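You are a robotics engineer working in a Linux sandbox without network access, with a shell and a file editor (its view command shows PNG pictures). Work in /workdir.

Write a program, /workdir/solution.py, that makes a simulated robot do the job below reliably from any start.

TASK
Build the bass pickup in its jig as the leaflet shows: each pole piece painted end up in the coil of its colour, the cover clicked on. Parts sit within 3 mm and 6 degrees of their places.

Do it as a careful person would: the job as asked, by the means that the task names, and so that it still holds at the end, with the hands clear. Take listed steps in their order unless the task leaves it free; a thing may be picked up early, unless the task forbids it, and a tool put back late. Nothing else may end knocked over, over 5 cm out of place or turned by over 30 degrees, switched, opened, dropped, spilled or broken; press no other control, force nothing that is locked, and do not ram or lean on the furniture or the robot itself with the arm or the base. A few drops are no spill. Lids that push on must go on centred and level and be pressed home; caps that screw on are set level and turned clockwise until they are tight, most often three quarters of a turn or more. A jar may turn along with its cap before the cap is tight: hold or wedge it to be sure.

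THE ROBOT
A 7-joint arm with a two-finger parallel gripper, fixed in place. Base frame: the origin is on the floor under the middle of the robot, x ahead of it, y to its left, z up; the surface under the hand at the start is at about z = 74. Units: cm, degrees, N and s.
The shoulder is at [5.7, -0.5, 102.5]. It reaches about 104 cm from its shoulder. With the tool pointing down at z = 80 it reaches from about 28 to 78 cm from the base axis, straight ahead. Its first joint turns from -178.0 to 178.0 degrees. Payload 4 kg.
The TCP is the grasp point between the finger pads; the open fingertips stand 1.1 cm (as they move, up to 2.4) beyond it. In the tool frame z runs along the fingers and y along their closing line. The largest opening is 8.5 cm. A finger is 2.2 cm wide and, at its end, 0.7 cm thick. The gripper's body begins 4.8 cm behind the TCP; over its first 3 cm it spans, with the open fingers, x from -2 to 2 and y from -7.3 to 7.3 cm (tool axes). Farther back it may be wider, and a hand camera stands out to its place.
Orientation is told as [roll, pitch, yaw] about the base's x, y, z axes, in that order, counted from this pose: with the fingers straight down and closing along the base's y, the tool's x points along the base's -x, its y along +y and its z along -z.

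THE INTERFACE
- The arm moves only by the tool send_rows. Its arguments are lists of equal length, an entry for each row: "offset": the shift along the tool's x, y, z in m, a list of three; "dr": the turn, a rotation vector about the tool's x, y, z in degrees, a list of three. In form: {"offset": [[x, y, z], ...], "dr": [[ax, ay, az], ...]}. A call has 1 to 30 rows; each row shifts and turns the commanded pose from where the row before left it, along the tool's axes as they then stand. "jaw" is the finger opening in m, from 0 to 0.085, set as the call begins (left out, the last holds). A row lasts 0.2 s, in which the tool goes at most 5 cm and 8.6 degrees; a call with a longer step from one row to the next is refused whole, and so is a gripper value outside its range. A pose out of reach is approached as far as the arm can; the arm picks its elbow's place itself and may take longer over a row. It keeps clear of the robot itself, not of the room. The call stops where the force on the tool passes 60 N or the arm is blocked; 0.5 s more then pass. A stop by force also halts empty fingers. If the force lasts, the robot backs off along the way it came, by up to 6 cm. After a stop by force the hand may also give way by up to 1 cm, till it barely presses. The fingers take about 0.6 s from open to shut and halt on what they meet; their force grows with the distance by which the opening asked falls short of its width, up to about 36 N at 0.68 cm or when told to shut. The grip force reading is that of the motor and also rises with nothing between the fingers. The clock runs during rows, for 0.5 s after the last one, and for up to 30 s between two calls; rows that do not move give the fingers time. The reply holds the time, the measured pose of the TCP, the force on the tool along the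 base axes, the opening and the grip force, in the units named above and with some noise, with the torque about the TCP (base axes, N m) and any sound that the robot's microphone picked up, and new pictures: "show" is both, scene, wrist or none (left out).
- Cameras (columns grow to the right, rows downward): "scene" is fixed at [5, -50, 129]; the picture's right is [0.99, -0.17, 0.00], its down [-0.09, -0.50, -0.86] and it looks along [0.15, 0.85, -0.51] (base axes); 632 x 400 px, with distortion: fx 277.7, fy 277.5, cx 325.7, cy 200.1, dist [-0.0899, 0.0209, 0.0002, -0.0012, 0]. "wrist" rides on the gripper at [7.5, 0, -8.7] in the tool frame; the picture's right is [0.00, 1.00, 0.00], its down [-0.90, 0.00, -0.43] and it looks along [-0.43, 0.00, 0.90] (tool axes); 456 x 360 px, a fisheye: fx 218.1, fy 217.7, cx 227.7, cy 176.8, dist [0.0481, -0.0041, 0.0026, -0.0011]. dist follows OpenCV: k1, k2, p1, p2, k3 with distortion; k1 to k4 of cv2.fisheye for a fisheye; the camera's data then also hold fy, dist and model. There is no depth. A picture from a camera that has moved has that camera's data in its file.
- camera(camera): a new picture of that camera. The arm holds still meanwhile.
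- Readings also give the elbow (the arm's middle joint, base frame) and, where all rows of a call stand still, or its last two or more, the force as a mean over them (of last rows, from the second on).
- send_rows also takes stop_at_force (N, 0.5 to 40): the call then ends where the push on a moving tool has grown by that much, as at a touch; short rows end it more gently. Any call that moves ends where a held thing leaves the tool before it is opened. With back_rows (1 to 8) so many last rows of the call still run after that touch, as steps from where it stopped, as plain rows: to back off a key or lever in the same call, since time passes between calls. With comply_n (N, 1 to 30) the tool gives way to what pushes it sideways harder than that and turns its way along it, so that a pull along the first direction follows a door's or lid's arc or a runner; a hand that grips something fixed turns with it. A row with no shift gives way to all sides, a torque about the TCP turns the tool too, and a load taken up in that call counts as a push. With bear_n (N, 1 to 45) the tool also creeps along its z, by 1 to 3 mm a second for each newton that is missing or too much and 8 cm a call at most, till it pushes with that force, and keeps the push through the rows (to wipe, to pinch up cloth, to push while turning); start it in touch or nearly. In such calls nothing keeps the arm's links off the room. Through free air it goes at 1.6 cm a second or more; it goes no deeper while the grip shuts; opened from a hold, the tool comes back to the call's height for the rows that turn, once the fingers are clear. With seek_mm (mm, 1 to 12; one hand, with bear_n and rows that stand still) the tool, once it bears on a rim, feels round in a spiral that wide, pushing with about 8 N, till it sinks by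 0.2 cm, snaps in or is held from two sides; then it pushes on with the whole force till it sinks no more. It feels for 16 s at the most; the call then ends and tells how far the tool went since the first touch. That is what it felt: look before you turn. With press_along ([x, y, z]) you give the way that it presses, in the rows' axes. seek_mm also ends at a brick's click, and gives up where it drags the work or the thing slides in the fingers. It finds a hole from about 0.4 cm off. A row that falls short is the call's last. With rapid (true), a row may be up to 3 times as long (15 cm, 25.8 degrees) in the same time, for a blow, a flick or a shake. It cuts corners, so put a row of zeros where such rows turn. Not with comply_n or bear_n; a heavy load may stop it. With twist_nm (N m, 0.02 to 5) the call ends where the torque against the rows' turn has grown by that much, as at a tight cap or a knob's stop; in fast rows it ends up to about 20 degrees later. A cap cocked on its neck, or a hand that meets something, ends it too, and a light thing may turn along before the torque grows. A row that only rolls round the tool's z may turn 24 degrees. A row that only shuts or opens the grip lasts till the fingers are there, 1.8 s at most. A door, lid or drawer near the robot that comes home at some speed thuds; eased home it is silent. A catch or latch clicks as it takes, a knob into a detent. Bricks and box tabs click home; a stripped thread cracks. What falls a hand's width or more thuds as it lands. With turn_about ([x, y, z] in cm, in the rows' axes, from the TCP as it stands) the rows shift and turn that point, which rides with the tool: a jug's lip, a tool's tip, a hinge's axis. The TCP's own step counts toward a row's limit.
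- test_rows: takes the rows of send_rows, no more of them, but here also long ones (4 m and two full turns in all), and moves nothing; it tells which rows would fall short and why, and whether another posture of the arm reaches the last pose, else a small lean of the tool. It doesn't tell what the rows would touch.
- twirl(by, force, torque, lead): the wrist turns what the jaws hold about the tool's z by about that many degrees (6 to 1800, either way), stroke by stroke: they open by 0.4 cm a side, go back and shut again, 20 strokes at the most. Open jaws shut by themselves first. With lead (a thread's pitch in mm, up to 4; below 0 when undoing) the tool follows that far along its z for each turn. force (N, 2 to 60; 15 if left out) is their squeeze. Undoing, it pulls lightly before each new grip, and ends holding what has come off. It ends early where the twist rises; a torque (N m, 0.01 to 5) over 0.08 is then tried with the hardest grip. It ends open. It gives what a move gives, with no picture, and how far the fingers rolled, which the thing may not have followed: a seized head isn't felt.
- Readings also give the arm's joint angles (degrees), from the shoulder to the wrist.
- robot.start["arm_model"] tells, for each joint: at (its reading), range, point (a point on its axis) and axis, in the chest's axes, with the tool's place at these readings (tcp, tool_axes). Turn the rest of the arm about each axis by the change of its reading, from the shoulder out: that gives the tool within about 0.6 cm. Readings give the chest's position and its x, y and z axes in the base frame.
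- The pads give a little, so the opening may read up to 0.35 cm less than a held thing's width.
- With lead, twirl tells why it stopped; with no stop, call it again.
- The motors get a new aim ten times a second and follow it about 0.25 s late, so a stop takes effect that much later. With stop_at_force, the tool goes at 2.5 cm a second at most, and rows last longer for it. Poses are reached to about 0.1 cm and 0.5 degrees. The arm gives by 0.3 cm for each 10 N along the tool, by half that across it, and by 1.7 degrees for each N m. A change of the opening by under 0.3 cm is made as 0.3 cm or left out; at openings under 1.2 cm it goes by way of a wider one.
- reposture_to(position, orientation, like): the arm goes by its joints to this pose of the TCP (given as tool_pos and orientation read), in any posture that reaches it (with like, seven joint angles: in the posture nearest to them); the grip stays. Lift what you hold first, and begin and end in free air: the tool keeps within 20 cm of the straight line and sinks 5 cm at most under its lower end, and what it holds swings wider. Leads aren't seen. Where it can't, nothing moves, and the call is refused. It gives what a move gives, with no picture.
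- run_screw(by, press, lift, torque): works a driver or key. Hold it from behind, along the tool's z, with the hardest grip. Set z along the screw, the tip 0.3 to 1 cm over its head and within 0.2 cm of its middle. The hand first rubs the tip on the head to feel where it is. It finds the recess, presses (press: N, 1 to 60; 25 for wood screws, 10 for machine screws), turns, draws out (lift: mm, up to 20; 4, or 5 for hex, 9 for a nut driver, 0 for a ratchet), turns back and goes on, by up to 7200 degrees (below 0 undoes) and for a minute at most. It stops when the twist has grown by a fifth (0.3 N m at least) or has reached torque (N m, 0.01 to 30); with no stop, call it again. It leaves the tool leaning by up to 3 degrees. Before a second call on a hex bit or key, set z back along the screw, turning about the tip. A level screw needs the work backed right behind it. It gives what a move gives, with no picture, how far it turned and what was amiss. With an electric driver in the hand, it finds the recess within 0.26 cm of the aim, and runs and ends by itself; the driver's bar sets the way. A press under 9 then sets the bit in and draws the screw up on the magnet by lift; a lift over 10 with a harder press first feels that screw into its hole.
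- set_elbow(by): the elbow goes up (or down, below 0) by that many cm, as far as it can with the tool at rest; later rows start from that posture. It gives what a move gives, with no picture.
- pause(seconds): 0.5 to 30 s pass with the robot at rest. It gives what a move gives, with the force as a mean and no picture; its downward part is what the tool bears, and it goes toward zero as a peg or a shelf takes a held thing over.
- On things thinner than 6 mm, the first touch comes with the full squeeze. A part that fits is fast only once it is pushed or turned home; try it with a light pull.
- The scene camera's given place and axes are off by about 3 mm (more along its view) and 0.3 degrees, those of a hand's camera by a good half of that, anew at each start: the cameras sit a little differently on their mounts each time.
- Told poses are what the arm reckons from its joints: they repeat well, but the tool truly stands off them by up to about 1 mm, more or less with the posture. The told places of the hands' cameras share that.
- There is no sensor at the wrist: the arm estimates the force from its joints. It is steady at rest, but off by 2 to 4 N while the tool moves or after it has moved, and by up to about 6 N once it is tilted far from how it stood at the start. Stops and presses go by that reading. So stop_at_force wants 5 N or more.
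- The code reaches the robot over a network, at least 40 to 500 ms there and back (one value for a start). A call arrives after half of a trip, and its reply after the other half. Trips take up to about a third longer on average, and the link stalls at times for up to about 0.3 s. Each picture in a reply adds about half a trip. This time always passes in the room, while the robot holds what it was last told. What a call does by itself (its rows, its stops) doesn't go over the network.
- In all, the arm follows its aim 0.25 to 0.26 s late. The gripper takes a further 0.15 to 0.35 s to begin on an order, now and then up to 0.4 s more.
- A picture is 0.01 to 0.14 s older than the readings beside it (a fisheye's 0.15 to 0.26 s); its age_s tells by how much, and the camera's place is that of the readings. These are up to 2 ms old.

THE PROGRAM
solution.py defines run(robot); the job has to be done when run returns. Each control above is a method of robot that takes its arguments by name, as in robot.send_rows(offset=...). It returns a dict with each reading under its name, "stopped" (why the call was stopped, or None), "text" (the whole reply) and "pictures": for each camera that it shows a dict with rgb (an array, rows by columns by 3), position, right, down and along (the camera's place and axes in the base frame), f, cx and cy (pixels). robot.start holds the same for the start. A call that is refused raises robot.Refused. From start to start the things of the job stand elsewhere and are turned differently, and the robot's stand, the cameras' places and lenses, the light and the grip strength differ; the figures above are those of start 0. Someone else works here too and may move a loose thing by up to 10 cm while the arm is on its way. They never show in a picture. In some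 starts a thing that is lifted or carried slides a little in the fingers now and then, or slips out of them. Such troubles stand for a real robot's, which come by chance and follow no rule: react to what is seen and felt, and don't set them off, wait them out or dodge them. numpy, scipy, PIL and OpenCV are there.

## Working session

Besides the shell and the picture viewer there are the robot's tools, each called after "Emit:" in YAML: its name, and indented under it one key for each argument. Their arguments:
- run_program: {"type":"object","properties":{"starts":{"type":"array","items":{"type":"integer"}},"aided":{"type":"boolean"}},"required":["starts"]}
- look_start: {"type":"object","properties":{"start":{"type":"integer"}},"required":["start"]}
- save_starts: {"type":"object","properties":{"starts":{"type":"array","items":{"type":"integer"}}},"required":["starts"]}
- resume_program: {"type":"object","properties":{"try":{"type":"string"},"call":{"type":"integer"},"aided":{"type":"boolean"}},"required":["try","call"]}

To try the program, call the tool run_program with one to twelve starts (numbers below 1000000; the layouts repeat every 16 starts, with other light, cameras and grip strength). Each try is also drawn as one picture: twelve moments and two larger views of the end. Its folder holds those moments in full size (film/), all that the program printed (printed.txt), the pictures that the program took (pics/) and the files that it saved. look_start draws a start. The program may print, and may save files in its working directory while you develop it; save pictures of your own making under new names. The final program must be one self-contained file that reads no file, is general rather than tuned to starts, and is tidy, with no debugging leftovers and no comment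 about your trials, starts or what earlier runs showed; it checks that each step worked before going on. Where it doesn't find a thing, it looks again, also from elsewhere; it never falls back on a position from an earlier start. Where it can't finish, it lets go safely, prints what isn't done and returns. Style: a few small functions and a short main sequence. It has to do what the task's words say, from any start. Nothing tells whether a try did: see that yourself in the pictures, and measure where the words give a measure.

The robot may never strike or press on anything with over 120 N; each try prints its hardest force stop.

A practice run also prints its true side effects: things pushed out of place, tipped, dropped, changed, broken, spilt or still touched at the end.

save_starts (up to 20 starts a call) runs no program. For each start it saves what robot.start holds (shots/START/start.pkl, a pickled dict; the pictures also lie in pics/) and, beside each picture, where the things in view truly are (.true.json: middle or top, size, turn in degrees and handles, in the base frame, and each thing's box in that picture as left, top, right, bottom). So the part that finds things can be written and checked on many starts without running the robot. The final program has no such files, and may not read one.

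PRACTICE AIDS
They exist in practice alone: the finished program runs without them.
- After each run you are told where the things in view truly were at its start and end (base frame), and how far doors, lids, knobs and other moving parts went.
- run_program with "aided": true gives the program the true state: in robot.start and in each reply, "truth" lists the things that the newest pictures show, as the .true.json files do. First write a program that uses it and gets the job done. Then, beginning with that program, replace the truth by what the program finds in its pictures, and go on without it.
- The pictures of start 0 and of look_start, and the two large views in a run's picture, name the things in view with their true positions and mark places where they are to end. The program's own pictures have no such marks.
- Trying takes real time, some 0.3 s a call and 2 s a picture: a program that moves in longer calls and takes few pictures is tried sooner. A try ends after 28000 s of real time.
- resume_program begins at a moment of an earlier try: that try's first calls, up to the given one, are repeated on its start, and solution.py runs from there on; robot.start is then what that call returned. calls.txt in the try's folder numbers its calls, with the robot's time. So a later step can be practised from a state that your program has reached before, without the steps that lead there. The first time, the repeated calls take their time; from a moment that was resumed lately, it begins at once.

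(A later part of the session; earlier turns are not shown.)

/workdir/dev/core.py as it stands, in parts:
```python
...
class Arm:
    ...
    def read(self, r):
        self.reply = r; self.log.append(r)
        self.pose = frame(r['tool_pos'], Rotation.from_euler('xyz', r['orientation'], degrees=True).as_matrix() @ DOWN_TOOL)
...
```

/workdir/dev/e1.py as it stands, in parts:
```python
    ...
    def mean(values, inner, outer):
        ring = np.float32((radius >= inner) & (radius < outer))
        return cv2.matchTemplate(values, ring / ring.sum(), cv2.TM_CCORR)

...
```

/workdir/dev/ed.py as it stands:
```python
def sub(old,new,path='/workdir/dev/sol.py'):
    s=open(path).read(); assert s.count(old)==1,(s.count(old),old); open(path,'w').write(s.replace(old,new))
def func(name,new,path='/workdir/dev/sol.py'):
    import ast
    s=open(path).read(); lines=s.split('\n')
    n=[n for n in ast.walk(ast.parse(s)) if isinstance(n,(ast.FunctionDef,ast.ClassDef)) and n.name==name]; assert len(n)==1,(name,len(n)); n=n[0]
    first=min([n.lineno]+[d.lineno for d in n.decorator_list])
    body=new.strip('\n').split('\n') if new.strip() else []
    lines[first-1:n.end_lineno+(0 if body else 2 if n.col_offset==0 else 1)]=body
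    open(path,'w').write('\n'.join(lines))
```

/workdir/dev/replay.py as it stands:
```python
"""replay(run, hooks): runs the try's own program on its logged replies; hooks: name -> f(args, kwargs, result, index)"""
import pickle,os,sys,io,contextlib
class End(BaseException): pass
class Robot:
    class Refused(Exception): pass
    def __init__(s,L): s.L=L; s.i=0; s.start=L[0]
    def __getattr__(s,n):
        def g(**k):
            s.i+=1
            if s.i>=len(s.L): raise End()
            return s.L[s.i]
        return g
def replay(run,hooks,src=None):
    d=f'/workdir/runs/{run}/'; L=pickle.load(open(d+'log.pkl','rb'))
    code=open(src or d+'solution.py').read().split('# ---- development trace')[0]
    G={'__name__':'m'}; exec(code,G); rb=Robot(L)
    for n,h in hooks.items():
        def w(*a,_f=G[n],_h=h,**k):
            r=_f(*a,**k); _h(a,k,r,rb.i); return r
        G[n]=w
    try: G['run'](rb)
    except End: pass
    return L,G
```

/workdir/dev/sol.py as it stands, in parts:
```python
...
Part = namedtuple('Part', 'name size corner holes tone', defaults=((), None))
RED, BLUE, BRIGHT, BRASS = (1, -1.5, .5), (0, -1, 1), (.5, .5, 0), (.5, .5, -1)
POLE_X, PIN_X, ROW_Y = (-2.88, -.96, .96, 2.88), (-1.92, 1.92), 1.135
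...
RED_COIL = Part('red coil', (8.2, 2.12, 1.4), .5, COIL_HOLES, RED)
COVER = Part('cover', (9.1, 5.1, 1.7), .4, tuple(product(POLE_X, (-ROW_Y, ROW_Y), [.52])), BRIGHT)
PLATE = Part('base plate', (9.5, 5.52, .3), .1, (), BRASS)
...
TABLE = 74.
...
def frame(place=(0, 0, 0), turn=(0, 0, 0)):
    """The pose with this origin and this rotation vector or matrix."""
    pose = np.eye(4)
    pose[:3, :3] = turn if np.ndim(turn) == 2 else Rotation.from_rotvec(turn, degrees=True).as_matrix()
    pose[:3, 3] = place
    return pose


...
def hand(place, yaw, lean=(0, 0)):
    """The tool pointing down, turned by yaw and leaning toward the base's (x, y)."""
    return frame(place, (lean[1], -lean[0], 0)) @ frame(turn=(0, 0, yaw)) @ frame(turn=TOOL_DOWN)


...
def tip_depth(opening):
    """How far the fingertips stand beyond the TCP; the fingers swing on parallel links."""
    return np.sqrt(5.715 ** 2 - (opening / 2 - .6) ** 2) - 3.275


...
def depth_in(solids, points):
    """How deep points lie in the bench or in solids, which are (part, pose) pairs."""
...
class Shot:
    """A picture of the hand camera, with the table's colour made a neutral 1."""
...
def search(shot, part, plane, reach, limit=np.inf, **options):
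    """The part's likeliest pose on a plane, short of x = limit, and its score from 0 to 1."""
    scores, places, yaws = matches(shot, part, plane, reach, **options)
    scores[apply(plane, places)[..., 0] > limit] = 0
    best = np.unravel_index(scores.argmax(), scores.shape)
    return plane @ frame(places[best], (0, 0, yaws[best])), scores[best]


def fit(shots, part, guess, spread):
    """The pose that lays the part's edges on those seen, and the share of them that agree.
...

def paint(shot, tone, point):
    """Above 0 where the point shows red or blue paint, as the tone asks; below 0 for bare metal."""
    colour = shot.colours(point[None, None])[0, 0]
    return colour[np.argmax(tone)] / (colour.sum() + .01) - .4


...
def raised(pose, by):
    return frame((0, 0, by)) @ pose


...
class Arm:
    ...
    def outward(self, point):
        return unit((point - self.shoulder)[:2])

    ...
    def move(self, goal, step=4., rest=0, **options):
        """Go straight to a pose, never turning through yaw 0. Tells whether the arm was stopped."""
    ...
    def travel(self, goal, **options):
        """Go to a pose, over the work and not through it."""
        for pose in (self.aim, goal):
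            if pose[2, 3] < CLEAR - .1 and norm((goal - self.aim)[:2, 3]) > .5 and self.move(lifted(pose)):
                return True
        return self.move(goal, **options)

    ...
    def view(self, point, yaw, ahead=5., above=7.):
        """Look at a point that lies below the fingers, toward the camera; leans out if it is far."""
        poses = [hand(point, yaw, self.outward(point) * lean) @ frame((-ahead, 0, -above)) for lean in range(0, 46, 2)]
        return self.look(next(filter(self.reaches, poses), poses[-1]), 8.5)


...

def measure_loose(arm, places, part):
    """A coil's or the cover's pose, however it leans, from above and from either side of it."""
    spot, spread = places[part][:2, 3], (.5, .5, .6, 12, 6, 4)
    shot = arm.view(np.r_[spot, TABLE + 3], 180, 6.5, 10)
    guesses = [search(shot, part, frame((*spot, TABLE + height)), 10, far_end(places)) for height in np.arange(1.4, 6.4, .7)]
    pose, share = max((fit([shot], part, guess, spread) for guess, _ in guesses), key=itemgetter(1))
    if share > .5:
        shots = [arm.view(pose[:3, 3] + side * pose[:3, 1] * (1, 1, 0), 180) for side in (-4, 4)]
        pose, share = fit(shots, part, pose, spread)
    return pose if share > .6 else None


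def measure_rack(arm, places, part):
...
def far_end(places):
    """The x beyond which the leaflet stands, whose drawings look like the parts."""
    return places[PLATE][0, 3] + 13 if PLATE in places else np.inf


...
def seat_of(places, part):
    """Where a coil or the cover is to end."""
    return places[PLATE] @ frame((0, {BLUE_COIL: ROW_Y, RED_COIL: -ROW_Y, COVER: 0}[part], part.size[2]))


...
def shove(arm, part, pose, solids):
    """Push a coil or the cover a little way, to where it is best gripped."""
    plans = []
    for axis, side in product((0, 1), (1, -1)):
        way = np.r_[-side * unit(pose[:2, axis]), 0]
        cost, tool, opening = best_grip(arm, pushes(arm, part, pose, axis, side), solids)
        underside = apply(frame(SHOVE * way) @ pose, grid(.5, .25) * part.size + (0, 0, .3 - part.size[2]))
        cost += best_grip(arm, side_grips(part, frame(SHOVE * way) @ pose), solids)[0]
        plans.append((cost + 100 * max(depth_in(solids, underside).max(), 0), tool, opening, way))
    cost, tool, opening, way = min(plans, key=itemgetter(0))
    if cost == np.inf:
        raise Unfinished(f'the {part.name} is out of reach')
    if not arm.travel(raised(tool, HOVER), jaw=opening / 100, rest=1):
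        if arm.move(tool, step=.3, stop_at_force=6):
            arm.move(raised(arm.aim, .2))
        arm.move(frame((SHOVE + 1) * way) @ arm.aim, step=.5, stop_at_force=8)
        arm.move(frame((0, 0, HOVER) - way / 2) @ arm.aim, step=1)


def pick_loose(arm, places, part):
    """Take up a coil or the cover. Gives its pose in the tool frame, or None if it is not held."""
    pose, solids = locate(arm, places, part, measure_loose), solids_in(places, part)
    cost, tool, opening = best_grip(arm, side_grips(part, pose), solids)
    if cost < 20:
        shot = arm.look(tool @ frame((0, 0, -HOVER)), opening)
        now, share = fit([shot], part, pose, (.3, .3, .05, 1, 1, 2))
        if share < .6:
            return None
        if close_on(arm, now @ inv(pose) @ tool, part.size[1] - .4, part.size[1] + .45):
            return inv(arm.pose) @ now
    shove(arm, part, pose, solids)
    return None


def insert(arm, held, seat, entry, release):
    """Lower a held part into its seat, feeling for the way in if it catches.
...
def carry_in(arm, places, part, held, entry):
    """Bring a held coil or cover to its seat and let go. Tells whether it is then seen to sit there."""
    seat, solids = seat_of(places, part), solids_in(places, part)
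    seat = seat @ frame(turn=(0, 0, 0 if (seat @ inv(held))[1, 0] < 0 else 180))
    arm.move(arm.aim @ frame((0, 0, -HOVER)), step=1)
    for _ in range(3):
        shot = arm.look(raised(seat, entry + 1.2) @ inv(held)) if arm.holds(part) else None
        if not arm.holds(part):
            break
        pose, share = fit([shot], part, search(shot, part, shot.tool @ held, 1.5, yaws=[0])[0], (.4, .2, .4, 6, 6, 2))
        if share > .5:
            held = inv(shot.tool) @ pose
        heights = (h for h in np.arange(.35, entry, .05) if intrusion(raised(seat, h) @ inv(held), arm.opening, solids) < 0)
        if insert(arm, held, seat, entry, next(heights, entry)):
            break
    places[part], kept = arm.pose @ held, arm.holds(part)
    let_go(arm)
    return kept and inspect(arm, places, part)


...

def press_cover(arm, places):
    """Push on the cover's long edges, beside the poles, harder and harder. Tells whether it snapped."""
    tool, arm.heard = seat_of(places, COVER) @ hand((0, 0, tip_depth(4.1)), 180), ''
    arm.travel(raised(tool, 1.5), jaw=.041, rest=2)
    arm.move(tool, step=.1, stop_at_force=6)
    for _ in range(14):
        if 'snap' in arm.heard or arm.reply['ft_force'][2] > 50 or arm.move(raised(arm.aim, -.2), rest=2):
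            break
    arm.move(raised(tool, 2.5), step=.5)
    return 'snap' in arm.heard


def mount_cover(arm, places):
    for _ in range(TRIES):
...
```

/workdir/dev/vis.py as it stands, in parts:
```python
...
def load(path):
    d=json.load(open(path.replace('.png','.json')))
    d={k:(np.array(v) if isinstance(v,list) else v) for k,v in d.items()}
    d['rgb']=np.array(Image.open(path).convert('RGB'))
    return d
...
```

```bash
cd /workdir/dev; python3 brief.py 66 | grep -v "pick_pole ->\|pick_pole .* ->" | cut -c1-300 | grep -v "insert  -> True\|jaws<let_go<set_pole"; sed -n '/^204 /,/^226 /p' ../runs/021_start92/trace.txt | cut -c1-200
```

```text
10 look<view<measure_rack 66.3 22.64 83.35 w 8.52   | measure_rack pole rack -> (66.03 23.98 75.50 yaw 90.2 tilt 0.0) [red coil [54.9, -8.6, 75.1] -140 t27] [redP [69.0, 22.0, 75.8] -90 t0] [blue coil [73.0, -16.9, 75.5] 139 t0] [blueP [69.0, 18.0, 75.8] -90 t0] [cover [66.0, -9.3, 75.5] 179 t16]
14 look<view<measure_loose 65.41 -19.86 83.16 w 8.52   | best_grip  -> -4.62 (73.01 -16.89 78.05 yaw -40.9 tilt 0.8) 3.32
18 jaws<close_on<pick_loose 73.04 -16.86 78.1 w 2.09   | close_on  -> True ; pick_loose blue coil -> (0.03 0.06 1.83 yaw -179.9 tilt 0.2)
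25 jaws<let_go<carry_in 67.14 3.01 80.56 w 3.05   |  [blue coil [67.1, 3.1, 77.6] 90 t0]
28 look<view<inspect 67.05 8.54 83.94 w 8.52   | inspect blue coil -> True
44 look<view<measure_loose 41.41 2.05 82.51 w 8.52   | best_grip  -> -3.70 (48.73 -1.14 77.33 yaw 35.9 tilt 0.3) 3.32 [red coil [48.7, -1.2, 74.7] -144 t0]
49 jaws<close_on<pick_loose 48.75 -1.11 77.42 w 2.11   | close_on  -> True ; pick_loose red coil -> (-0.01 0.02 1.94 yaw 0.0 tilt 0.1)
56 jaws<let_go<carry_in 64.95 2.89 80.9 w 3.05   |  [red coil [64.9, 3.0, 77.6] 90 t0]
59 look<view<inspect 64.86 8.53 83.94 w 8.52   | inspect red coil -> True
190 look<view<measure_loose 61.09 -5.16 83.39 w 8.52   | best_grip  -> 36.17 (66.00 -9.28 77.64 yaw -0.7 tilt 0.4) 5.80 ; best_grip  -> 0.01 (72.86 -9.36 78.02 yaw -0.7 tilt 0.0) 2.04 ; best_grip  -> -1.31 (59.00 -8.65 77.56 yaw -0.7 tilt 15.1) 6.30 ; best_grip  -> 0.01 (59.16 -9.20 77.92 yaw -0.7 t
195 shove<pick_loose<mount_c 65.71 -9.32 80.42 w 2.04   | shove cover -> None ; pick_loose cover -> None [cover [71.9, -8.4, 75.4] -180 t12] [blueP [67.2, 2.1, 77.9] -90 t0]
199 look<view<measure_loose 64.95 -4.26 83.41 w 8.52   | best_grip  -> 67.15 (72.22 -7.98 77.45 yaw -0.8 tilt 12.3) 5.80 ; best_grip  -> 1.00 (76.77 -8.36 77.84 yaw 0.2 tilt 3.0) 2.04 ; best_grip  -> 71.02 (64.04 -8.43 77.49 yaw 0.2 tilt 0.2) 5.80 ; best_grip  -> 0.00 (63.20 -8.43 77.80 yaw 0.2 tilt
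204 shove<pick_loose<mount_c 69.7 -8.44 80.28 w 2.09   | shove cover -> None ; pick_loose cover -> None [cover [75.9, -8.1, 75.3] 179 t10]
208 look<view<measure_loose 68.98 -3.96 83.37 w 8.52   | best_grip  -> -4.31 (74.05 -7.71 77.51 yaw -0.5 tilt 10.0) 6.30
212 jaws<close_on<pick_loose 74.12 -7.71 77.52 w 5.09   | close_on  -> True ; pick_loose cover -> (-0.04 -0.03 1.27 yaw -0.1 tilt 0.1)
218 insert<carry_in<mount_co 66.13 2.73 81.89 w 5.09 row 8: the force on the tool c  |  [cover [66.1, 1.1, 79.6] 90 t4]
219 insert<carry_in<mount_co 65.97 2.06 81.18 w 5.09 row 3: it sank and bears again  | insert  -> False [cover [66.0, 0.4, 78.8] 91 t4]
224 insert<carry_in<mount_co 66.11 2.73 81.86 w 5.09 row 8: the force on the tool c  |  [cover [66.1, 0.4, 80.9] 91 t4] [blueP [67.3, 5.8, 77.9] -87 t1]
225 insert<carry_in<mount_co 65.78 2.02 81.21 w 5.09 row 3: it sank and bears again  | insert  -> False
230 insert<carry_in<mount_co 66.07 2.92 81.95 w 5.09 row 10: the force on the tool   |  [cover [66.1, 1.1, 80.2] 90 t4]
231 insert<carry_in<mount_co 65.79 2.4 81.25 w 5.09 row 3: it sank and bears again  | insert  -> False [cover [65.8, 0.6, 79.0] 90 t3]
232 jaws<let_go<carry_in 65.8 2.4 81.25 w 6.05   |  [cover [65.9, 0.5, 78.5] 90 t9]
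234 look<view<inspect 66.09 8.43 84.17 w 8.52   | inspect cover -> False [blue coil [67.1, 2.9, 77.6] 89 t0] [blueP [67.1, 0.0, 77.9] -91 t0]
237 look<view<measure_loose 56.88 0.37 86.4 w 8.52   | best_grip  -> -3.81 (65.86 0.25 80.55 yaw -89.5 tilt 8.7) 6.30
241 jaws<close_on<pick_loose 65.92 0.24 80.62 w 5.09   | close_on  -> True ; pick_loose cover -> (0.04 0.08 1.25 yaw 179.7 tilt 0.1)
247 insert<carry_in<mount_co 66.08 3.08 81.29 w 5.09 row 12: the force on the tool   |  [cover [66.1, 3.0, 79.1] 90 t0] [redP [64.8, 5.8, 77.9] -90 t0] [red coil [64.8, 2.9, 77.6] 90 t0]
249 jaws<let_go<carry_in 66.03 3.03 80.44 w 6.05   |  [cover [66.0, 2.9, 77.9] 90 t0]
252 look<view<inspect 65.98 8.49 84.21 w 8.52   | inspect cover -> True
262 press_cover<mount_cover 66.23 3.02 80.74 w 4.25  snap | 
263 press_cover<mount_cover 65.97 3.06 81.66 w 4.08 row 5: the held thing left the  | 
265 look<view<inspect 65.99 8.47 84.2 w 8.47   | inspect cover -> True
204 let_go<carry_in<mount_cover  [71.04, -7.25, 82.27] [-3.8, 0.4, 90.0] F [0.8, -0.1, -1.1] w 6.04 t 445.6
205 look<view<inspect  [71.02, -7.23, 83.22] [-3.8, 0.4, 90.0] F [1.1, -1.7, -0.7] w 6.04 t 446.6
206 look<view<inspect P [71.25, -1.58, 84.05] [0.0, 0.0, 89.9] F [1.0, -1.8, 0.0] w 8.53 t 448.2
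    search cover -> (71.20 -7.23 78.58 yaw -90.5 tilt 0.0) 0.55
    fit cover -> (71.17 -7.13 78.61 yaw -90.4 tilt 2.6) 0.75
    inspect cover -> True
    carry_in cover -> True
207 press_cover<mount_cover  [71.23, -7.08, 83.26] [0.0, -0.2, 89.6] F [1.8, 0.0, -0.5] w 8.53 t 449.7
208 press_cover<mount_cover  [71.2, -7.14, 82.37] [0.1, 0.0, 89.5] F [1.2, -1.0, -0.7] w 4.16 t 451.6
209 press_cover<mount_cover  [71.22, -7.18, 80.92] [0.0, 0.0, 89.5] F [1.6, 0.2, 1.5] w 4.16 t 455.7
210 press_cover<mount_cover  [71.23, -7.18, 80.91] [0.0, 0.0, 89.5] F [0.8, 0.2, 4.8] w 4.16 t 457.1
211 press_cover<mount_cover  [71.24, -7.16, 80.9] [0.0, 0.1, 89.5] F [0.6, -0.4, 7.2] w 4.2 t 458.6
212 press_cover<mount_cover  [71.37, -7.13, 80.9] [-0.2, 0.2, 89.5] F [2.6, -0.8, 8.8] w 4.08 t 460.9
213 press_cover<mount_cover  [71.29, -7.15, 80.83] [0.1, -0.2, 89.5] F [1.4, -0.8, 4.3] w 4.28 t 462.3 stopped in row 2: the held thing left the tool; the commanded pose is now the measured one
214 press_cover<mount_cover  [71.14, -7.19, 81.76] [0.1, 0.2, 89.6] F [1.5, -1.2, 0.0] w 4.08 t 463.6 stopped in row 3: the held thing left the tool; the commanded pose is now the measured one
215 press_cover<mount_cover  [71.13, -7.12, 82.31] [0.1, 0.2, 89.6] F [1.5, -0.9, 0.3] w 4.12 t 465.1
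216 press_cover<mount_cover  [71.18, -7.15, 80.95] [0.1, 0.2, 89.6] F [1.3, 0.6, 1.6] w 4.12 t 469.2
217 press_cover<mount_cover  [71.2, -7.16, 80.94] [0.0, 0.2, 89.6] F [1.0, 0.6, 3.6] w 4.12 t 470.6
218 press_cover<mount_cover  [71.23, -7.13, 80.94] [-0.1, 0.2, 89.6] F [0.8, 0.1, 6.1] w 4.12 t 472.1
219 press_cover<mount_cover  [71.23, -7.13, 80.93] [-0.1, 0.2, 89.6] F [0.8, 0.6, 8.4] w 4.12 t 473.5
220 press_cover<mount_cover  [71.25, -7.16, 80.91] [-0.1, 0.2, 89.6] F [-0.1, 0.6, 11.1] w 4.16 t 475.0
221 press_cover<mount_cover  [71.28, -7.16, 80.88] [-0.2, 0.2, 89.6] F [-1.0, 0.7, 13.4] w 4.2 t 476.5
222 press_cover<mount_cover  [71.26, -7.16, 80.76] [-0.3, 0.0, 89.6] F [-1.1, 0.5, 14.6] w 4.32 t 478.4 heard: snap
223 press_cover<mount_cover  [71.1, -7.1, 83.45] [-0.1, 0.0, 89.6] F [1.3, -0.3, -1.8] w 4.08 t 480.8
224 look<view<inspect P [71.11, -1.61, 84.09] [-0.1, -0.1, 89.9] F [1.7, -0.9, -0.8] w 8.53 t 482.5
    search cover -> (71.20 -7.23 78.58 yaw -90.5 tilt 0.0) 0.54
    fit cover -> (71.10 -7.10 78.47 yaw -90.8 tilt 0.6) 0.72
    inspect cover -> True
225   [71.12, -1.61, 92.14] [-0.2, -0.1, 89.9] F [0.8, -0.4, -0.2] w 8.53 t 484.4
```

```bash
cd /workdir/dev; grep "best_grip\|fit cover\|search cover" ../runs/021_start66/trace.txt | sed -n '12,90p' | cut -c1-120
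```

```text
    search cover -> (66.23 -8.84 77.50 yaw 0.0 tilt 0.0) 0.62
    search cover -> (66.23 -9.24 78.20 yaw 0.0 tilt 0.0) 0.55
    search cover -> (66.23 -9.24 78.90 yaw 0.0 tilt 0.0) 0.36
    search cover -> (66.23 -7.24 79.60 yaw 0.0 tilt 0.0) 0.30
    search cover -> (65.03 -7.24 80.30 yaw 0.0 tilt 0.0) 0.29
    fit cover -> (66.02 -9.03 76.40 yaw -0.7 tilt 14.7) 1.00
    fit cover -> (66.02 -9.03 76.40 yaw -0.7 tilt 14.7) 1.00
    fit cover -> (66.02 -9.03 76.41 yaw -0.7 tilt 14.7) 1.00
    fit cover -> (66.02 -9.03 76.41 yaw -0.7 tilt 14.7) 1.00
    fit cover -> (66.02 -9.03 76.41 yaw -0.7 tilt 14.7) 1.00
    fit cover -> (66.02 -9.03 76.41 yaw -0.7 tilt 14.7) 1.00
    fit cover -> (66.22 -7.04 79.65 yaw 0.8 tilt 7.3) 0.18
    fit cover -> (64.97 -7.06 79.74 yaw 0.7 tilt 6.5) 0.25
    fit cover -> (66.01 -9.05 76.41 yaw -0.7 tilt 15.1) 1.00
    best_grip  -> 36.17 (66.00 -9.28 77.64 yaw -0.7 tilt 0.4) 5.80
    best_grip  -> 0.01 (72.86 -9.36 78.02 yaw -0.7 tilt 0.0) 2.04
    best_grip  -> -1.31 (59.00 -8.65 77.56 yaw -0.7 tilt 15.1) 6.30
    best_grip  -> 0.01 (59.16 -9.20 77.92 yaw -0.7 tilt 0.0) 2.04
    best_grip  -> -1.31 (73.00 -8.82 77.58 yaw -0.7 tilt 15.1) 6.30
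    best_grip  -> 178.88 (66.08 -4.60 76.59 yaw 89.2 tilt 0.0) 3.64
    best_grip  -> -4.31 (65.92 -14.73 77.57 yaw -0.7 tilt 15.1) 6.30
    best_grip  -> 1.49 (65.95 -13.96 79.11 yaw 89.2 tilt 0.0) 3.64
    best_grip  -> 158.48 (66.08 -3.28 77.64 yaw -0.7 tilt 0.4) 6.30
    search cover -> (70.01 -8.25 75.40 yaw 0.0 tilt 0.0) 0.50
    search cover -> (70.01 -8.25 76.10 yaw 0.0 tilt 0.0) 0.53
    search cover -> (70.01 -6.25 76.80 yaw 85.0 tilt 0.0) 0.44
    search cover -> (69.61 -8.25 77.50 yaw 0.0 tilt 0.0) 0.47
    search cover -> (69.61 -8.25 78.20 yaw 0.0 tilt 0.0) 0.33
    search cover -> (67.61 -8.25 78.90 yaw 0.0 tilt 0.0) 0.32
    search cover -> (68.01 -4.65 79.60 yaw 0.0 tilt 0.0) 0.29
    search cover -> (66.01 -5.05 80.30 yaw 0.0 tilt 0.0) 0.26
    fit cover -> (70.00 -8.18 76.44 yaw 0.0 tilt 12.1) 0.73
    fit cover -> (70.00 -8.18 76.45 yaw 0.0 tilt 12.2) 0.73
    fit cover -> (69.96 -6.20 76.20 yaw 89.7 tilt 6.0) 0.34
    fit cover -> (69.99 -8.18 76.47 yaw 0.0 tilt 12.3) 0.73
    fit cover -> (69.99 -8.18 76.48 yaw 0.0 tilt 12.4) 0.73
    fit cover -> (68.05 -8.16 76.75 yaw -0.6 tilt 13.9) 0.52
    fit cover -> (68.08 -4.89 79.75 yaw 0.6 tilt 39.3) 0.22
    fit cover -> (66.01 -5.05 80.52 yaw 1.1 tilt 3.9) 0.23
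    fit cover -> (70.04 -8.23 76.28 yaw 0.2 tilt 11.4) 0.68
    best_grip  -> 67.15 (72.22 -7.98 77.45 yaw -0.8 tilt 12.3) 5.80
    best_grip  -> 1.00 (76.77 -8.36 77.84 yaw 0.2 tilt 3.0) 2.04
    best_grip  -> 71.02 (64.04 -8.43 77.49 yaw 0.2 tilt 0.2) 5.80
    best_grip  -> 0.00 (63.20 -8.43 77.80 yaw 0.2 tilt 0.0) 2.04
    best_grip  -> -4.30 (76.04 -7.97 77.45 yaw 0.2 tilt 11.4) 6.30
    best_grip  -> 220.14 (70.03 -3.65 77.05 yaw -89.8 tilt 0.0) 3.64
    best_grip  -> -4.30 (70.06 -13.99 77.45 yaw 0.2 tilt 11.4) 6.30
    best_grip  -> 1.50 (70.06 -13.16 78.66 yaw -89.8 tilt 0.0) 3.64
    best_grip  -> 83.30 (72.02 -1.98 77.46 yaw 0.2 tilt 11.4) 6.30
    search cover -> (74.04 -7.83 75.40 yaw 0.0 tilt 0.0) 0.55
    search cover -> (74.04 -7.83 76.10 yaw 0.0 tilt 0.0) 0.55
    search cover -> (73.64 -7.83 76.80 yaw 0.0 tilt 0.0) 0.47
    search cover -> (73.64 -7.83 77.50 yaw 0.0 tilt 0.0) 0.50
    search cover -> (71.64 -7.83 78.20 yaw 0.0 tilt 0.0) 0.35
    search cover -> (71.64 -7.83 78.90 yaw 0.0 tilt 0.0) 0.31
    search cover -> (72.84 -2.63 79.60 yaw 95.0 tilt 0.0) 0.26
    search cover -> (72.84 -2.63 80.30 yaw 95.0 tilt 0.0) 0.29
    fit cover -> (73.96 -7.88 76.40 yaw -0.4 tilt 11.3) 0.73
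    fit cover -> (73.96 -7.88 76.41 yaw -0.4 tilt 11.3) 0.73
    fit cover -> (73.96 -7.88 76.42 yaw -0.4 tilt 11.4) 0.73
    fit cover -> (73.96 -7.88 76.42 yaw -0.4 tilt 11.5) 0.73
    fit cover -> (72.02 -7.88 76.46 yaw -0.2 tilt 13.0) 0.54
    fit cover -> (72.02 -7.88 76.49 yaw -0.2 tilt 13.3) 0.55
    fit cover -> (72.63 -2.51 78.17 yaw 96.1 tilt 30.8) 0.17
    fit cover -> (72.62 -2.40 79.19 yaw 95.4 tilt 19.6) 0.17
    fit cover -> (74.04 -7.92 76.33 yaw -0.5 tilt 10.0) 0.68
    best_grip  -> -4.31 (74.05 -7.71 77.51 yaw -0.5 tilt 10.0) 6.30
    fit cover -> (74.05 -7.90 76.27 yaw -0.6 tilt 10.4) 0.66
    search cover -> (66.19 2.91 81.42 yaw -90.0 tilt 0.2) 0.41
    fit cover -> (66.05 3.05 81.37 yaw -90.3 tilt 4.1) 0.54
    search cover -> (66.16 2.91 81.32 yaw -89.6 tilt 0.1) 0.34
    fit cover -> (66.09 3.06 81.16 yaw -89.8 tilt 1.3) 0.41
    search cover -> (66.18 3.24 81.28 yaw -89.6 tilt 0.5) 0.32
    fit cover -> (66.09 2.94 81.33 yaw -89.2 tilt 4.4) 0.55
    search cover -> (65.72 2.47 78.70 yaw -84.7 tilt 0.0) 0.39
    fit cover -> (65.87 2.36 79.20 yaw -89.9 tilt 6.8) 0.45
    search cover -> (65.79 -4.30 75.40 yaw 95.0 tilt 0.0) 0.39
    search cover -> (65.79 -1.90 76.10 yaw 95.0 tilt 0.0) 0.47
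    search cover -> (65.79 -1.90 76.80 yaw 90.0 tilt 0.0) 0.57
```

```bash
cd /workdir/dev; cat > t10.py <<'E'
import glob,pickle
from replay import *
from multiprocessing import Pool
def one(run):
    L=pickle.load(open(f'/workdir/runs/{run}/log.pkl','rb')); out=[]
    white=np.median([r for r in L if r.get('tag','').endswith('overview')][0 if run>'019' else 1]['pictures']['wrist']['rgb'][40:300,60:400],axis=(0,1))
    for i,r in enumerate(L):
        if r.get('pictures') and any(w in r.get('tag','') for w in ('drop_view','measure_loose','inspect','carry_in','pick_loose')):
            t=[t for t in r['truth'] if t['name']=='pickup cover']
            if t:
                p=r['pictures']['wrist']; d=np.array(t[0]['centre'])-p['position']
                if np.linalg.norm(d[:2])<7.5: out.append((run,i,r['tag'],{k:r[k] for k in ('pictures','tool_pos','orientation','width')},white,t[0]))
    return out
import numpy as np
runs=[d.split('/')[-1] for p in ('018_start5[0125]','020_*','021_*') for d in sorted(glob.glob('/workdir/runs/'+p))]
D=sum(map(one,runs),[]); print(len(D)); pickle.dump(D,open('/tmp/cover.pkl','wb'))
E
python3 t10.py; cat > t11.py <<'E'
import sys,pickle; sys.path.insert(0,'/workdir/dev')
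from sol import *
import sol
D=pickle.load(open('/tmp/cover.pkl','rb'))[::2]
def ev(tone):
    C=COVER._replace(tone=tone); sol.COVER=C; R=[]
    for run,i,tag,r,white,t in D:
        sh=Shot(r,white,np.eye(4)); c=np.array(t['centre'])+(0,0,.85); T=frame(c,(0,0,t['yaw']))
        p,s=fit([sh],C,search(sh,C,T,.6,yaws=[0])[0],(.5,.5,.6,12,6,4))
        f=max(fit([sh],C,p@frame((k*1.92,0,0)),(.5,.5,.6,12,6,4))[1] for k in (-1,1))
        q,sc=search(sh,C,frame(c),6)
        kind='hand' if 'carry_in' in tag.split('<')[:2] else 'seat' if 'inspect' in tag else 'loose'
        R.append((kind,s,f,sc,norm((q[:3,3]-c)[:2])>1,norm((p[:3,3]-c)[:2]),abs(np.degrees(np.arccos(p[2,2]))-t['tilt'])))
    for kind in ('loose','hand','seat'):
        a=np.array([r[1:] for r in R if r[0]==kind],float)
        print(tone,kind,len(a),'share mean %.2f p10 %.2f min %.2f | gap min %.2f p10 %.2f| score mean %.2f min %.2f wrong %d | err %.2f tilt %.1f'%(a[:,0].mean(),np.percentile(a[:,0],10),a[:,0].min(),(a[:,0]-a[:,1]).min(),np.percentile(a[:,0]-a[:,1],10),a[:,2].mean(),a[:,2].min(),a[:,3].sum(),a[:,4].mean(),a[:,5].mean()),flush=True)
from multiprocessing import Pool
Pool(2).map(ev,[(.5,.5,0),(.5,.5,-.4),(.7,.7,-.9),(.3,1,-.8),(0,1,0),(0,1,-.5)])
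E
time python3 t11.py
```

```text
221
(0.5, 0.5, -0.4) loose 83 share mean 0.98 p10 0.95 min 0.45 | gap min 0.05 p10 0.25| score mean 0.66 min 0.30 wrong 9 | err 0.21 tilt 0.6
(0.5, 0.5, -0.4) hand 9 share mean 0.85 p10 0.75 min 0.74 | gap min 0.14 p10 0.16| score mean 0.52 min 0.36 wrong 3 | err 0.16 tilt 0.4
(0.5, 0.5, -0.4) seat 19 share mean 0.75 p10 0.71 min 0.70 | gap min 0.05 p10 0.09| score mean 0.62 min 0.56 wrong 0 | err 0.15 tilt 1.4
(0.5, 0.5, 0) loose 83 share mean 0.98 p10 0.95 min 0.45 | gap min 0.02 p10 0.25| score mean 0.66 min 0.29 wrong 10 | err 0.21 tilt 0.6
(0.5, 0.5, 0) hand 9 share mean 0.85 p10 0.75 min 0.73 | gap min 0.11 p10 0.14| score mean 0.49 min 0.35 wrong 3 | err 0.16 tilt 0.5
(0.5, 0.5, 0) seat 19 share mean 0.72 p10 0.67 min 0.66 | gap min 0.00 p10 0.03| score mean 0.59 min 0.51 wrong 0 | err 0.15 tilt 1.7
(0.7, 0.7, -0.9) loose 83 share mean 0.96 p10 0.88 min 0.45 | gap min 0.06 p10 0.23| score mean 0.68 min 0.30 wrong 9 | err 0.21 tilt 0.6
(0.7, 0.7, -0.9) hand 9 share mean 0.88 p10 0.83 min 0.82 | gap min 0.18 p10 0.22| score mean 0.55 min 0.37 wrong 1 | err 0.16 tilt 0.6
(0.7, 0.7, -0.9) seat 19 share mean 0.75 p10 0.70 min 0.65 | gap min 0.10 p10 0.12| score mean 0.64 min 0.58 wrong 0 | err 0.15 tilt 1.1
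(0.3, 1, -0.8) loose 83 share mean 0.97 p10 0.91 min 0.45 | gap min 0.06 p10 0.25| score mean 0.67 min 0.29 wrong 9 | err 0.21 tilt 0.6
(0.3, 1, -0.8) hand 9 share mean 0.87 p10 0.79 min 0.78 | gap min 0.16 p10 0.18| score mean 0.54 min 0.36 wrong 2 | err 0.16 tilt 0.5
(0.3, 1, -0.8) seat 19 share mean 0.77 p10 0.74 min 0.72 | gap min 0.10 p10 0.11| score mean 0.69 min 0.63 wrong 0 | err 0.15 tilt 1.2
(0, 1, 0) loose 83 share mean 0.98 p10 0.95 min 0.45 | gap min 0.04 p10 0.24| score mean 0.65 min 0.29 wrong 11 | err 0.21 tilt 0.5
(0, 1, 0) hand 9 share mean 0.85 p10 0.75 min 0.72 | gap min 0.11 p10 0.13| score mean 0.48 min 0.35 wrong 2 | err 0.16 tilt 0.5
(0, 1, 0) seat 19 share mean 0.71 p10 0.66 min 0.65 | gap min -0.01 p10 0.04| score mean 0.61 min 0.52 wrong 0 | err 0.15 tilt 1.9
(0, 1, -0.5) loose 83 share mean 0.98 p10 0.95 min 0.45 | gap min 0.05 p10 0.26| score mean 0.65 min 0.29 wrong 9 | err 0.21 tilt 0.6
(0, 1, -0.5) hand 9 share mean 0.85 p10 0.76 min 0.74 | gap min 0.15 p10 0.17| score mean 0.52 min 0.36 wrong 2 | err 0.16 tilt 0.5
(0, 1, -0.5) seat 19 share mean 0.76 p10 0.72 min 0.72 | gap min 0.05 p10 0.09| score mean 0.68 min 0.62 wrong 0 | err 0.15 tilt 1.6
real	1m36.536s
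user	3m2.075s
sys	0m0.634s
```

```bash
cd /workdir/dev; python3 - <<'E'
from ed import *
s=open('sol.py').read()
print('best_fit' in s, 'CREAM' in s)
sub("RED, BLUE, BRIGHT, BRASS = (1, -1.5, .5), (0, -1, 1), (.5, .5, 0), (.5, .5, -1)","RED, BLUE, CREAM, BRASS = (1, -1.5, .5), (0, -1, 1), (.3, 1, -.7), (.5, .5, -1)")
sub("[.52])), BRIGHT)","[.52])), CREAM)")
sub('''def paint(shot, tone, point):''','''def best_fit(shots, part, guesses, spread):
    """The best of the fits from these guesses, and from a hole farther to either side, where a part looks much alike."""
    pose = max((fit(shots, part, guess, spread) for guess in guesses), key=itemgetter(1))[0]
    return max((fit(shots, part, pose @ frame((x, 0, 0)), spread) for x in (0, *PIN_X)), key=itemgetter(1))


def paint(shot, tone, point):''')
func('measure_loose','''
def measure_loose(arm, places, part):
    """A coil's or the cover's pose, however it leans, from above and from either side of it."""
    spot, spread = places[part][:2, 3], (.5, .5, .6, 12, 6, 4)
    shot = arm.view(np.r_[spot, TABLE + 3], 180, 6.5, 10)
    planes = [frame((*spot, TABLE + height)) for height in np.arange(1.4, 6.4, .7)]
    pose, share = best_fit([shot], part, [search(shot, part, plane, 10, far_end(places))[0] for plane in planes], spread)
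    if share > .5:
        shots = [arm.view(pose[:3, 3] + side * pose[:3, 1] * (1, 1, 0), 180) for side in (-4, 4)]
        pose, share = best_fit(shots, part, [pose], spread)
    return pose if share > .6 else None
''')
sub("        pose, share = fit([shot], part, search(shot, part, shot.tool @ held, 1.5, yaws=[0])[0], (.4, .2, .4, 6, 6, 2))\n",
    "        guesses = [shot.tool @ held, search(shot, part, shot.tool @ held, 1.5, yaws=[0])[0]]\n        pose, share = best_fit([shot], part, guesses, (.4, .2, .4, 6, 6, 2))\n")
sub("        now, share = fit([shot], part, pose, (.3, .3, .05, 1, 1, 2))\n        if share < .6:\n",
    "        now, share = best_fit([shot], part, [pose], (.3, .3, .05, 1, 1, 2))\n        if share < .6 or norm((now - pose)[:3, 3]) > 1:\n")
sub("        plans.append((cost + 100 * max(depth_in(solids, underside).max(), 0), tool, opening, way))\n",
    "        cost += 100 * max(depth_in(solids, underside).max(), 0) + 4 * way[:2] @ arm.outward(pose[:3, 3])\n        plans.append((cost, tool, opening, way))\n")
func('press_cover','''
def press_cover(arm, places):
    """Push on the cover's long edges, beside the poles, harder and harder. Tells whether it snapped."""
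    tool, arm.heard = seat_of(places, COVER) @ hand((0, 0, tip_depth(4.1)), 180), ''
    arm.travel(raised(tool, 1.5), jaw=.041, rest=2)
    arm.move(tool, step=.1, stop_at_force=6)
    for _ in range(22):
        if 'snap' in arm.heard or arm.reply['ft_force'][2] > 48:
            break
        arm.move(raised(arm.aim, -.2), rest=2)
    arm.move(raised(tool, 2.5), step=.5)
    return 'snap' in arm.heard
''')
E
python3 -c "import sol"; cd ..; ./mk "pole=.4"
```

```text
False False
```

Emit:
run_program:
  starts: [96,97,99,100,101,103]
  aided: true

```text
start 96: the program ran to its end; ended at 1175 s after 499 calls; force stops 0; side effects: none; picture: runs/022_start96/film.png
truly, at the start (base frame, cm): red pickup coil middle [64.3, -24.6, 75.5], turned -80.0 degrees; red tipped pole piece middle [68.1, 20.1, 75.8], turned -90.0 degrees; red tipped pole piece middle [68.1, 8.1, 75.8], turned -90.0 degrees; blue pickup coil middle [69.5, -27.5, 75.5], turned -86.0 degrees; blue tipped pole piece middle [68.1, 16.1, 75.8], turned -90.0 degrees; blue tipped pole piece middle [68.1, 12.1, 75.8], turned -90.0 degrees; blue tipped pole piece middle [74.1, 20.1, 75.8], turned -90.0 degrees; pickup cover middle [75.5, -23.1, 75.6], turned -84.0 degrees; coil board middle [71.0, -27.0, 74.4], turned -90.0 degrees; pickup base plate middle [71.0, -7.0, 77.2], turned -90.0 degrees; pickup jig middle [71.0, -7.0, 75.6], turned -90.0 degrees
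truly, at the end (base frame, cm): red pickup coil middle [69.9, -7.1, 77.6], turned -90.0 degrees; red tipped pole piece middle [69.9, -4.1, 77.9], turned -90.0 degrees; red tipped pole piece middle [69.9, -6.1, 77.9], turned -90.0 degrees; red tipped pole piece middle [69.9, -8.0, 77.9], turned -87.0 degrees; red tipped pole piece middle [69.9, -10.0, 77.9], turned 112.0 degrees; blue pickup coil middle [72.2, -7.0, 77.6], turned -90.0 degrees; blue tipped pole piece middle [72.1, -4.1, 77.9], turned -15.0 degrees; blue tipped pole piece middle [72.2, -6.0, 77.9], turned -62.0 degrees; blue tipped pole piece middle [72.2, -7.9, 77.9], turned -90.0 degrees; blue tipped pole piece middle [72.2, -9.9, 77.9], turned -20.0 degrees; pickup cover middle [71.0, -7.0, 77.8], turned -90.0 degrees; pickup base plate middle [71.0, -7.0, 77.2], turned -90.0 degrees; pickup jig middle [71.0, -7.0, 75.6], turned -90.0 degrees; pole rack middle [71.1, 14.1, 74.7], turned -90.0 degrees; pickup leaflet middle [96.7, -6.2, 87.3], turned -89.0 degrees; coil board middle [71.0, -27.0, 74.4], turned -90.0 degrees
seeks 7 sounds [(487, 'snap')] [(61, 'set_pole', 'injected drop'), (196, 'set_pole', 'injected drop'), (285, 'set_pole', 'injected drop'), (400, 'set_pole', 'injected drop'), (488, 'press_cover', 'the held thing left the tool')] cpu 62

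start 97: the program ran to its end; ended at 162 s after 60 calls; force stops 0; side effects: none; picture: runs/022_start97/film.png
truly, at the start (base frame, cm): red pickup coil middle [60.1, -13.3, 75.1], turned 174.0 degrees; red tipped pole piece middle [63.8, 25.7, 75.8], turned -95.0 degrees; blue pickup coil middle [58.5, -21.3, 75.5], turned 35.0 degrees; blue tipped pole piece middle [63.5, 21.7, 75.8], turned -95.0 degrees; blue tipped pole piece middle [69.8, 25.1, 75.8], turned -95.0 degrees; pickup cover middle [73.4, -17.7, 75.6], turned -30.0 degrees
truly, at the end (base frame, cm): red pickup coil middle [60.1, -13.3, 75.1], turned 174.0 degrees; red tipped pole piece middle [63.8, 25.7, 75.8], turned -95.0 degrees; blue pickup coil middle [63.6, -11.3, 75.6], turned -1.0 degrees; blue tipped pole piece middle [63.5, 21.7, 75.8], turned -95.0 degrees; blue tipped pole piece middle [69.8, 25.1, 75.8], turned -95.0 degrees; pickup cover middle [73.4, -17.7, 75.6], turned -30.0 degrees; coil board middle [66.0, -22.0, 74.4], turned -90.0 degrees; pickup base plate middle [66.0, -2.0, 77.2], turned -90.0 degrees; pickup jig middle [66.0, -2.0, 75.6], turned -90.0 degrees; pickup leaflet middle [91.2, -4.1, 87.3], turned -93.0 degrees; pole rack middle [66.3, 19.4, 74.7], turned -95.0 degrees
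Not finished: the blue coil does not sit on its pins
seeks 0 sounds [] [(21, 'look', 'the held thing left the tool')] cpu 28

start 99: the program ran to its end; ended at 1158 s after 570 calls; force stops 0; side effects: none; picture: runs/022_start99/film.png
truly, at the start (base frame, cm): red pickup coil middle [57.2, -8.8, 75.5], turned 115.0 degrees; red tipped pole piece middle [63.7, 36.1, 75.8], turned -94.0 degrees; red tipped pole piece middle [63.0, 24.1, 75.8], turned -94.0 degrees; red tipped pole piece middle [69.5, 31.7, 75.8], turned -94.0 degrees; red tipped pole piece middle [69.2, 27.7, 75.8], turned -94.0 degrees; blue pickup coil middle [66.5, -11.3, 75.5], turned -63.0 degrees; blue tipped pole piece middle [63.5, 32.1, 75.8], turned -94.0 degrees; blue tipped pole piece middle [63.2, 28.1, 75.8], turned -94.0 degrees; blue tipped pole piece middle [69.7, 35.7, 75.8], turned -94.0 degrees; blue tipped pole piece middle [69.0, 23.7, 75.8], turned -94.0 degrees; pickup cover middle [75.1, -7.4, 75.6], turned 72.0 degrees; coil board middle [66.0, -12.0, 74.4], turned -90.0 degrees
truly, at the end (base frame, cm): red pickup coil middle [64.9, 8.0, 77.6], turned 89.0 degrees; red tipped pole piece middle [65.0, 9.0, 77.9], turned -106.0 degrees; red tipped pole piece middle [65.0, 10.9, 77.9], turned -106.0 degrees; red tipped pole piece middle [64.9, 5.0, 77.9], turned -105.0 degrees; red tipped pole piece middle [65.0, 7.0, 77.9], turned -105.0 degrees; blue pickup coil middle [67.2, 8.0, 77.6], turned -90.0 degrees; blue tipped pole piece middle [67.2, 8.9, 77.9], turned -104.0 degrees; blue tipped pole piece middle [67.2, 10.8, 77.9], turned -103.0 degrees; blue tipped pole piece middle [67.3, 5.1, 77.9], turned -135.0 degrees; blue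 tipped pole piece middle [67.3, 7.0, 77.9], turned -105.0 degrees; pickup cover middle [66.1, 8.0, 77.8], turned 90.0 degrees; pickup base plate middle [66.1, 8.0, 77.2], turned -90.0 degrees; pickup jig middle [66.0, 8.0, 75.6], turned -90.0 degrees; pole rack middle [66.3, 29.9, 74.7], turned -94.0 degrees; pickup leaflet middle [90.6, 10.3, 87.3], turned -88.0 degrees; coil board middle [66.0, -12.0, 74.4], turned -90.0 degrees
seeks 5 sounds [(558, 'snap')] [(106, 'set_pole', 'injected drop'), (213, 'set_pole', 'injected drop'), (300, 'set_pole', 'injected drop'), (389, 'set_pole', 'injected drop'), (559, 'press_cover', 'the held thing left the tool')] cpu 71

start 100: the program ran to its end; ended at 883 s after 403 calls; force stops 0; side effects: none; picture: runs/022_start100/film.png
truly, at the start (base frame, cm): red pickup coil middle [58.7, -30.0, 75.5], turned 125.0 degrees; blue pickup coil middle [54.4, -19.8, 75.3], turned -175.0 degrees; pickup cover middle [71.3, -24.2, 75.6], turned 88.0 degrees; t-shirt middle [64.8, 40.5, 75.1], its own corners (two of the hem, then the upper outer ends) [[80.5, 45.1, 74.9], [80.5, 35.9, 75.0], [70.3, 30.5, 75.0], [70.3, 50.6, 75.0]], the middle of its top edge [83.1, 40.5, 74.2], 29% lying open; pole rack middle [66.0, 14.0, 74.7], turned -90.0 degrees
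truly, at the end (base frame, cm): red pickup coil middle [64.9, -7.0, 77.6], turned 90.0 degrees; red tipped pole piece middle [64.9, -6.1, 77.9], turned -89.0 degrees; red tipped pole piece middle [64.9, -4.1, 77.9], turned -90.0 degrees; red tipped pole piece middle [64.9, -9.9, 77.9], turned -15.0 degrees; red tipped pole piece middle [64.9, -8.0, 77.9], turned -101.0 degrees; blue pickup coil middle [67.2, -7.1, 77.6], turned 89.0 degrees; blue tipped pole piece middle [67.2, -6.1, 77.9], turned -132.0 degrees; blue tipped pole piece middle [67.2, -4.2, 77.9], turned -90.0 degrees; blue tipped pole piece middle [67.1, -10.0, 77.9], turned -90.0 degrees; blue tipped pole piece middle [67.2, -8.1, 77.9], turned -89.0 degrees; pickup cover middle [66.0, -7.0, 77.8], turned 90.0 degrees; pickup base plate middle [66.0, -7.0, 77.2], turned -90.0 degrees; pickup jig middle [66.0, -7.0, 75.6], turned -90.0 degrees; pole rack middle [65.9, 14.0, 74.7], turned -90.0 degrees; pickup leaflet middle [89.6, -15.1, 87.3], turned -92.0 degrees; coil board middle [66.0, -27.0, 74.4], turned -90.0 degrees
seeks 1 sounds [(396, 'snap')] [(80, 'set_pole', 'injected drop'), (313, 'set_pole', 'injected drop')] cpu 51

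start 101: the program ran to its end; ended at 1020 s after 481 calls; force stops 0; side effects: none; picture: runs/022_start101/film.png
truly, at the start (base frame, cm): red pickup coil middle [63.5, -16.5, 75.5], turned -94.0 degrees; blue pickup coil middle [69.5, -17.5, 75.5], turned -86.0 degrees; pickup cover middle [77.0, -17.0, 75.6], turned -95.0 degrees; pole rack middle [71.5, 24.8, 74.7], turned -96.0 degrees; pickup base plate middle [71.0, 3.0, 77.2], turned -90.0 degrees; pickup jig middle [71.0, 3.0, 75.6], turned -90.0 degrees
truly, at the end (base frame, cm): red pickup coil middle [69.9, 3.1, 77.6], turned -90.0 degrees; red tipped pole piece middle [70.0, 4.0, 77.9], turned -105.0 degrees; red tipped pole piece middle [70.0, 5.9, 77.9], turned 113.0 degrees; red tipped pole piece middle [70.0, 0.2, 77.9], turned -106.0 degrees; red tipped pole piece middle [70.0, 2.1, 77.9], turned -165.0 degrees; blue pickup coil middle [72.2, 3.1, 77.6], turned -89.0 degrees; blue tipped pole piece middle [72.2, 4.0, 77.9], turned -106.0 degrees; blue tipped pole piece middle [72.2, 6.0, 77.9], turned -73.0 degrees; blue tipped pole piece middle [72.3, 0.2, 77.9], turned -107.0 degrees; blue tipped pole piece middle [72.2, 2.1, 77.9], turned -106.0 degrees; pickup cover middle [71.1, 3.0, 77.8], turned -90.0 degrees; pickup base plate middle [71.1, 3.0, 77.2], turned -90.0 degrees; pickup jig middle [71.0, 3.0, 75.6], turned -90.0 degrees; pole rack middle [71.5, 24.8, 74.7], turned -96.0 degrees; pickup leaflet middle [94.7, 0.3, 87.3], turned -87.0 degrees; coil board middle [71.0, -17.0, 74.4], turned -90.0 degrees
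seeks 1 sounds [(471, 'snap')] [(61, 'set_pole', 'injected drop'), (210, 'set_pole', 'injected drop'), (327, 'set_pole', 'injected drop'), (344, 'jaws', 'the held thing left the tool'), (472, 'press_cover', 'the held thing left the tool')] cpu 64

start 103: the program ran to its end; ended at 804 s after 356 calls; force stops 0; side effects: none; picture: runs/022_start103/film.png
truly, at the start (base frame, cm): red pickup coil middle [53.5, -31.5, 75.5], turned -94.0 degrees; red tipped pole piece middle [58.0, 15.0, 75.8], turned -90.0 degrees; red tipped pole piece middle [58.0, 3.0, 75.8], turned -90.0 degrees; red tipped pole piece middle [64.0, 11.0, 75.8], turned -90.0 degrees; red tipped pole piece middle [64.0, 7.0, 75.8], turned -90.0 degrees; blue pickup coil middle [59.5, -32.5, 75.5], turned -86.0 degrees; blue tipped pole piece middle [58.0, 11.0, 75.8], turned -90.0 degrees; blue tipped pole piece middle [58.0, 7.0, 75.8], turned -90.0 degrees; blue tipped pole piece middle [64.0, 15.0, 75.8], turned -90.0 degrees; blue tipped pole piece middle [64.0, 3.0, 75.8], turned -90.0 degrees; pickup cover middle [67.0, -32.0, 75.6], turned -95.0 degrees; pickup base plate middle [61.0, -12.0, 77.2], turned -90.0 degrees; pickup jig middle [61.0, -12.0, 75.6], turned -90.0 degrees; coil board middle [61.0, -32.0, 74.4], turned -90.0 degrees; pickup leaflet middle [84.8, -19.6, 87.3], turned -87.0 degrees; pole rack middle [61.0, 9.0, 74.7], turned -90.0 degrees
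truly, at the end (base frame, cm): red pickup coil middle [59.9, -12.0, 77.6], turned -90.0 degrees; red tipped pole piece middle [58.0, 15.0, 75.8], turned -90.0 degrees; red tipped pole piece middle [58.0, 3.0, 75.8], turned -90.0 degrees; red tipped pole piece middle [64.0, 11.0, 75.8], turned -90.0 degrees; red tipped pole piece middle [64.0, 7.0, 75.8], turned -90.0 degrees; blue pickup coil middle [62.2, -12.0, 77.6], turned -90.0 degrees; blue tipped pole piece middle [47.5, -1.5, 75.4], turned 0.0 degrees; blue tipped pole piece middle [62.2, -9.1, 77.9], turned -90.0 degrees; blue tipped pole piece middle [47.6, -1.0, 74.5], turned 0.0 degrees; pickup cover middle [67.0, -32.0, 75.6], turned -95.0 degrees; pole rack middle [61.0, 9.0, 74.7], turned -90.0 degrees; pickup base plate middle [61.0, -12.0, 77.2], turned -90.0 degrees; pickup jig middle [61.0, -12.0, 75.6], turned -90.0 degrees; t-shirt middle [59.8, 35.5, 75.1], its own corners (two of the hem, then the upper outer ends) [[75.5, 40.0, 74.9], [75.5, 30.8, 75.0], [65.3, 25.5, 75.0], [65.3, 45.6, 75.0]], the middle of its top edge [78.1, 35.5, 74.2], 29% lying open; pickup leaflet middle [84.8, -19.6, 87.3], turned -87.0 degrees; coil board middle [61.0, -32.0, 74.4], turned -90.0 degrees
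Not finished: a pole is missing in the blue coil
seeks 0 sounds [] [(64, 'set_pole', 'injected drop'), (95, 'set_down', 'the force on the tool change'), (142, 'set_pole', 'injected drop'), (225, 'set_down', 'the force on the tool change'), (255, 'set_down', 'the force on the tool change'), (315, 'set_down', 'the force on the tool change')] cpu 55
```

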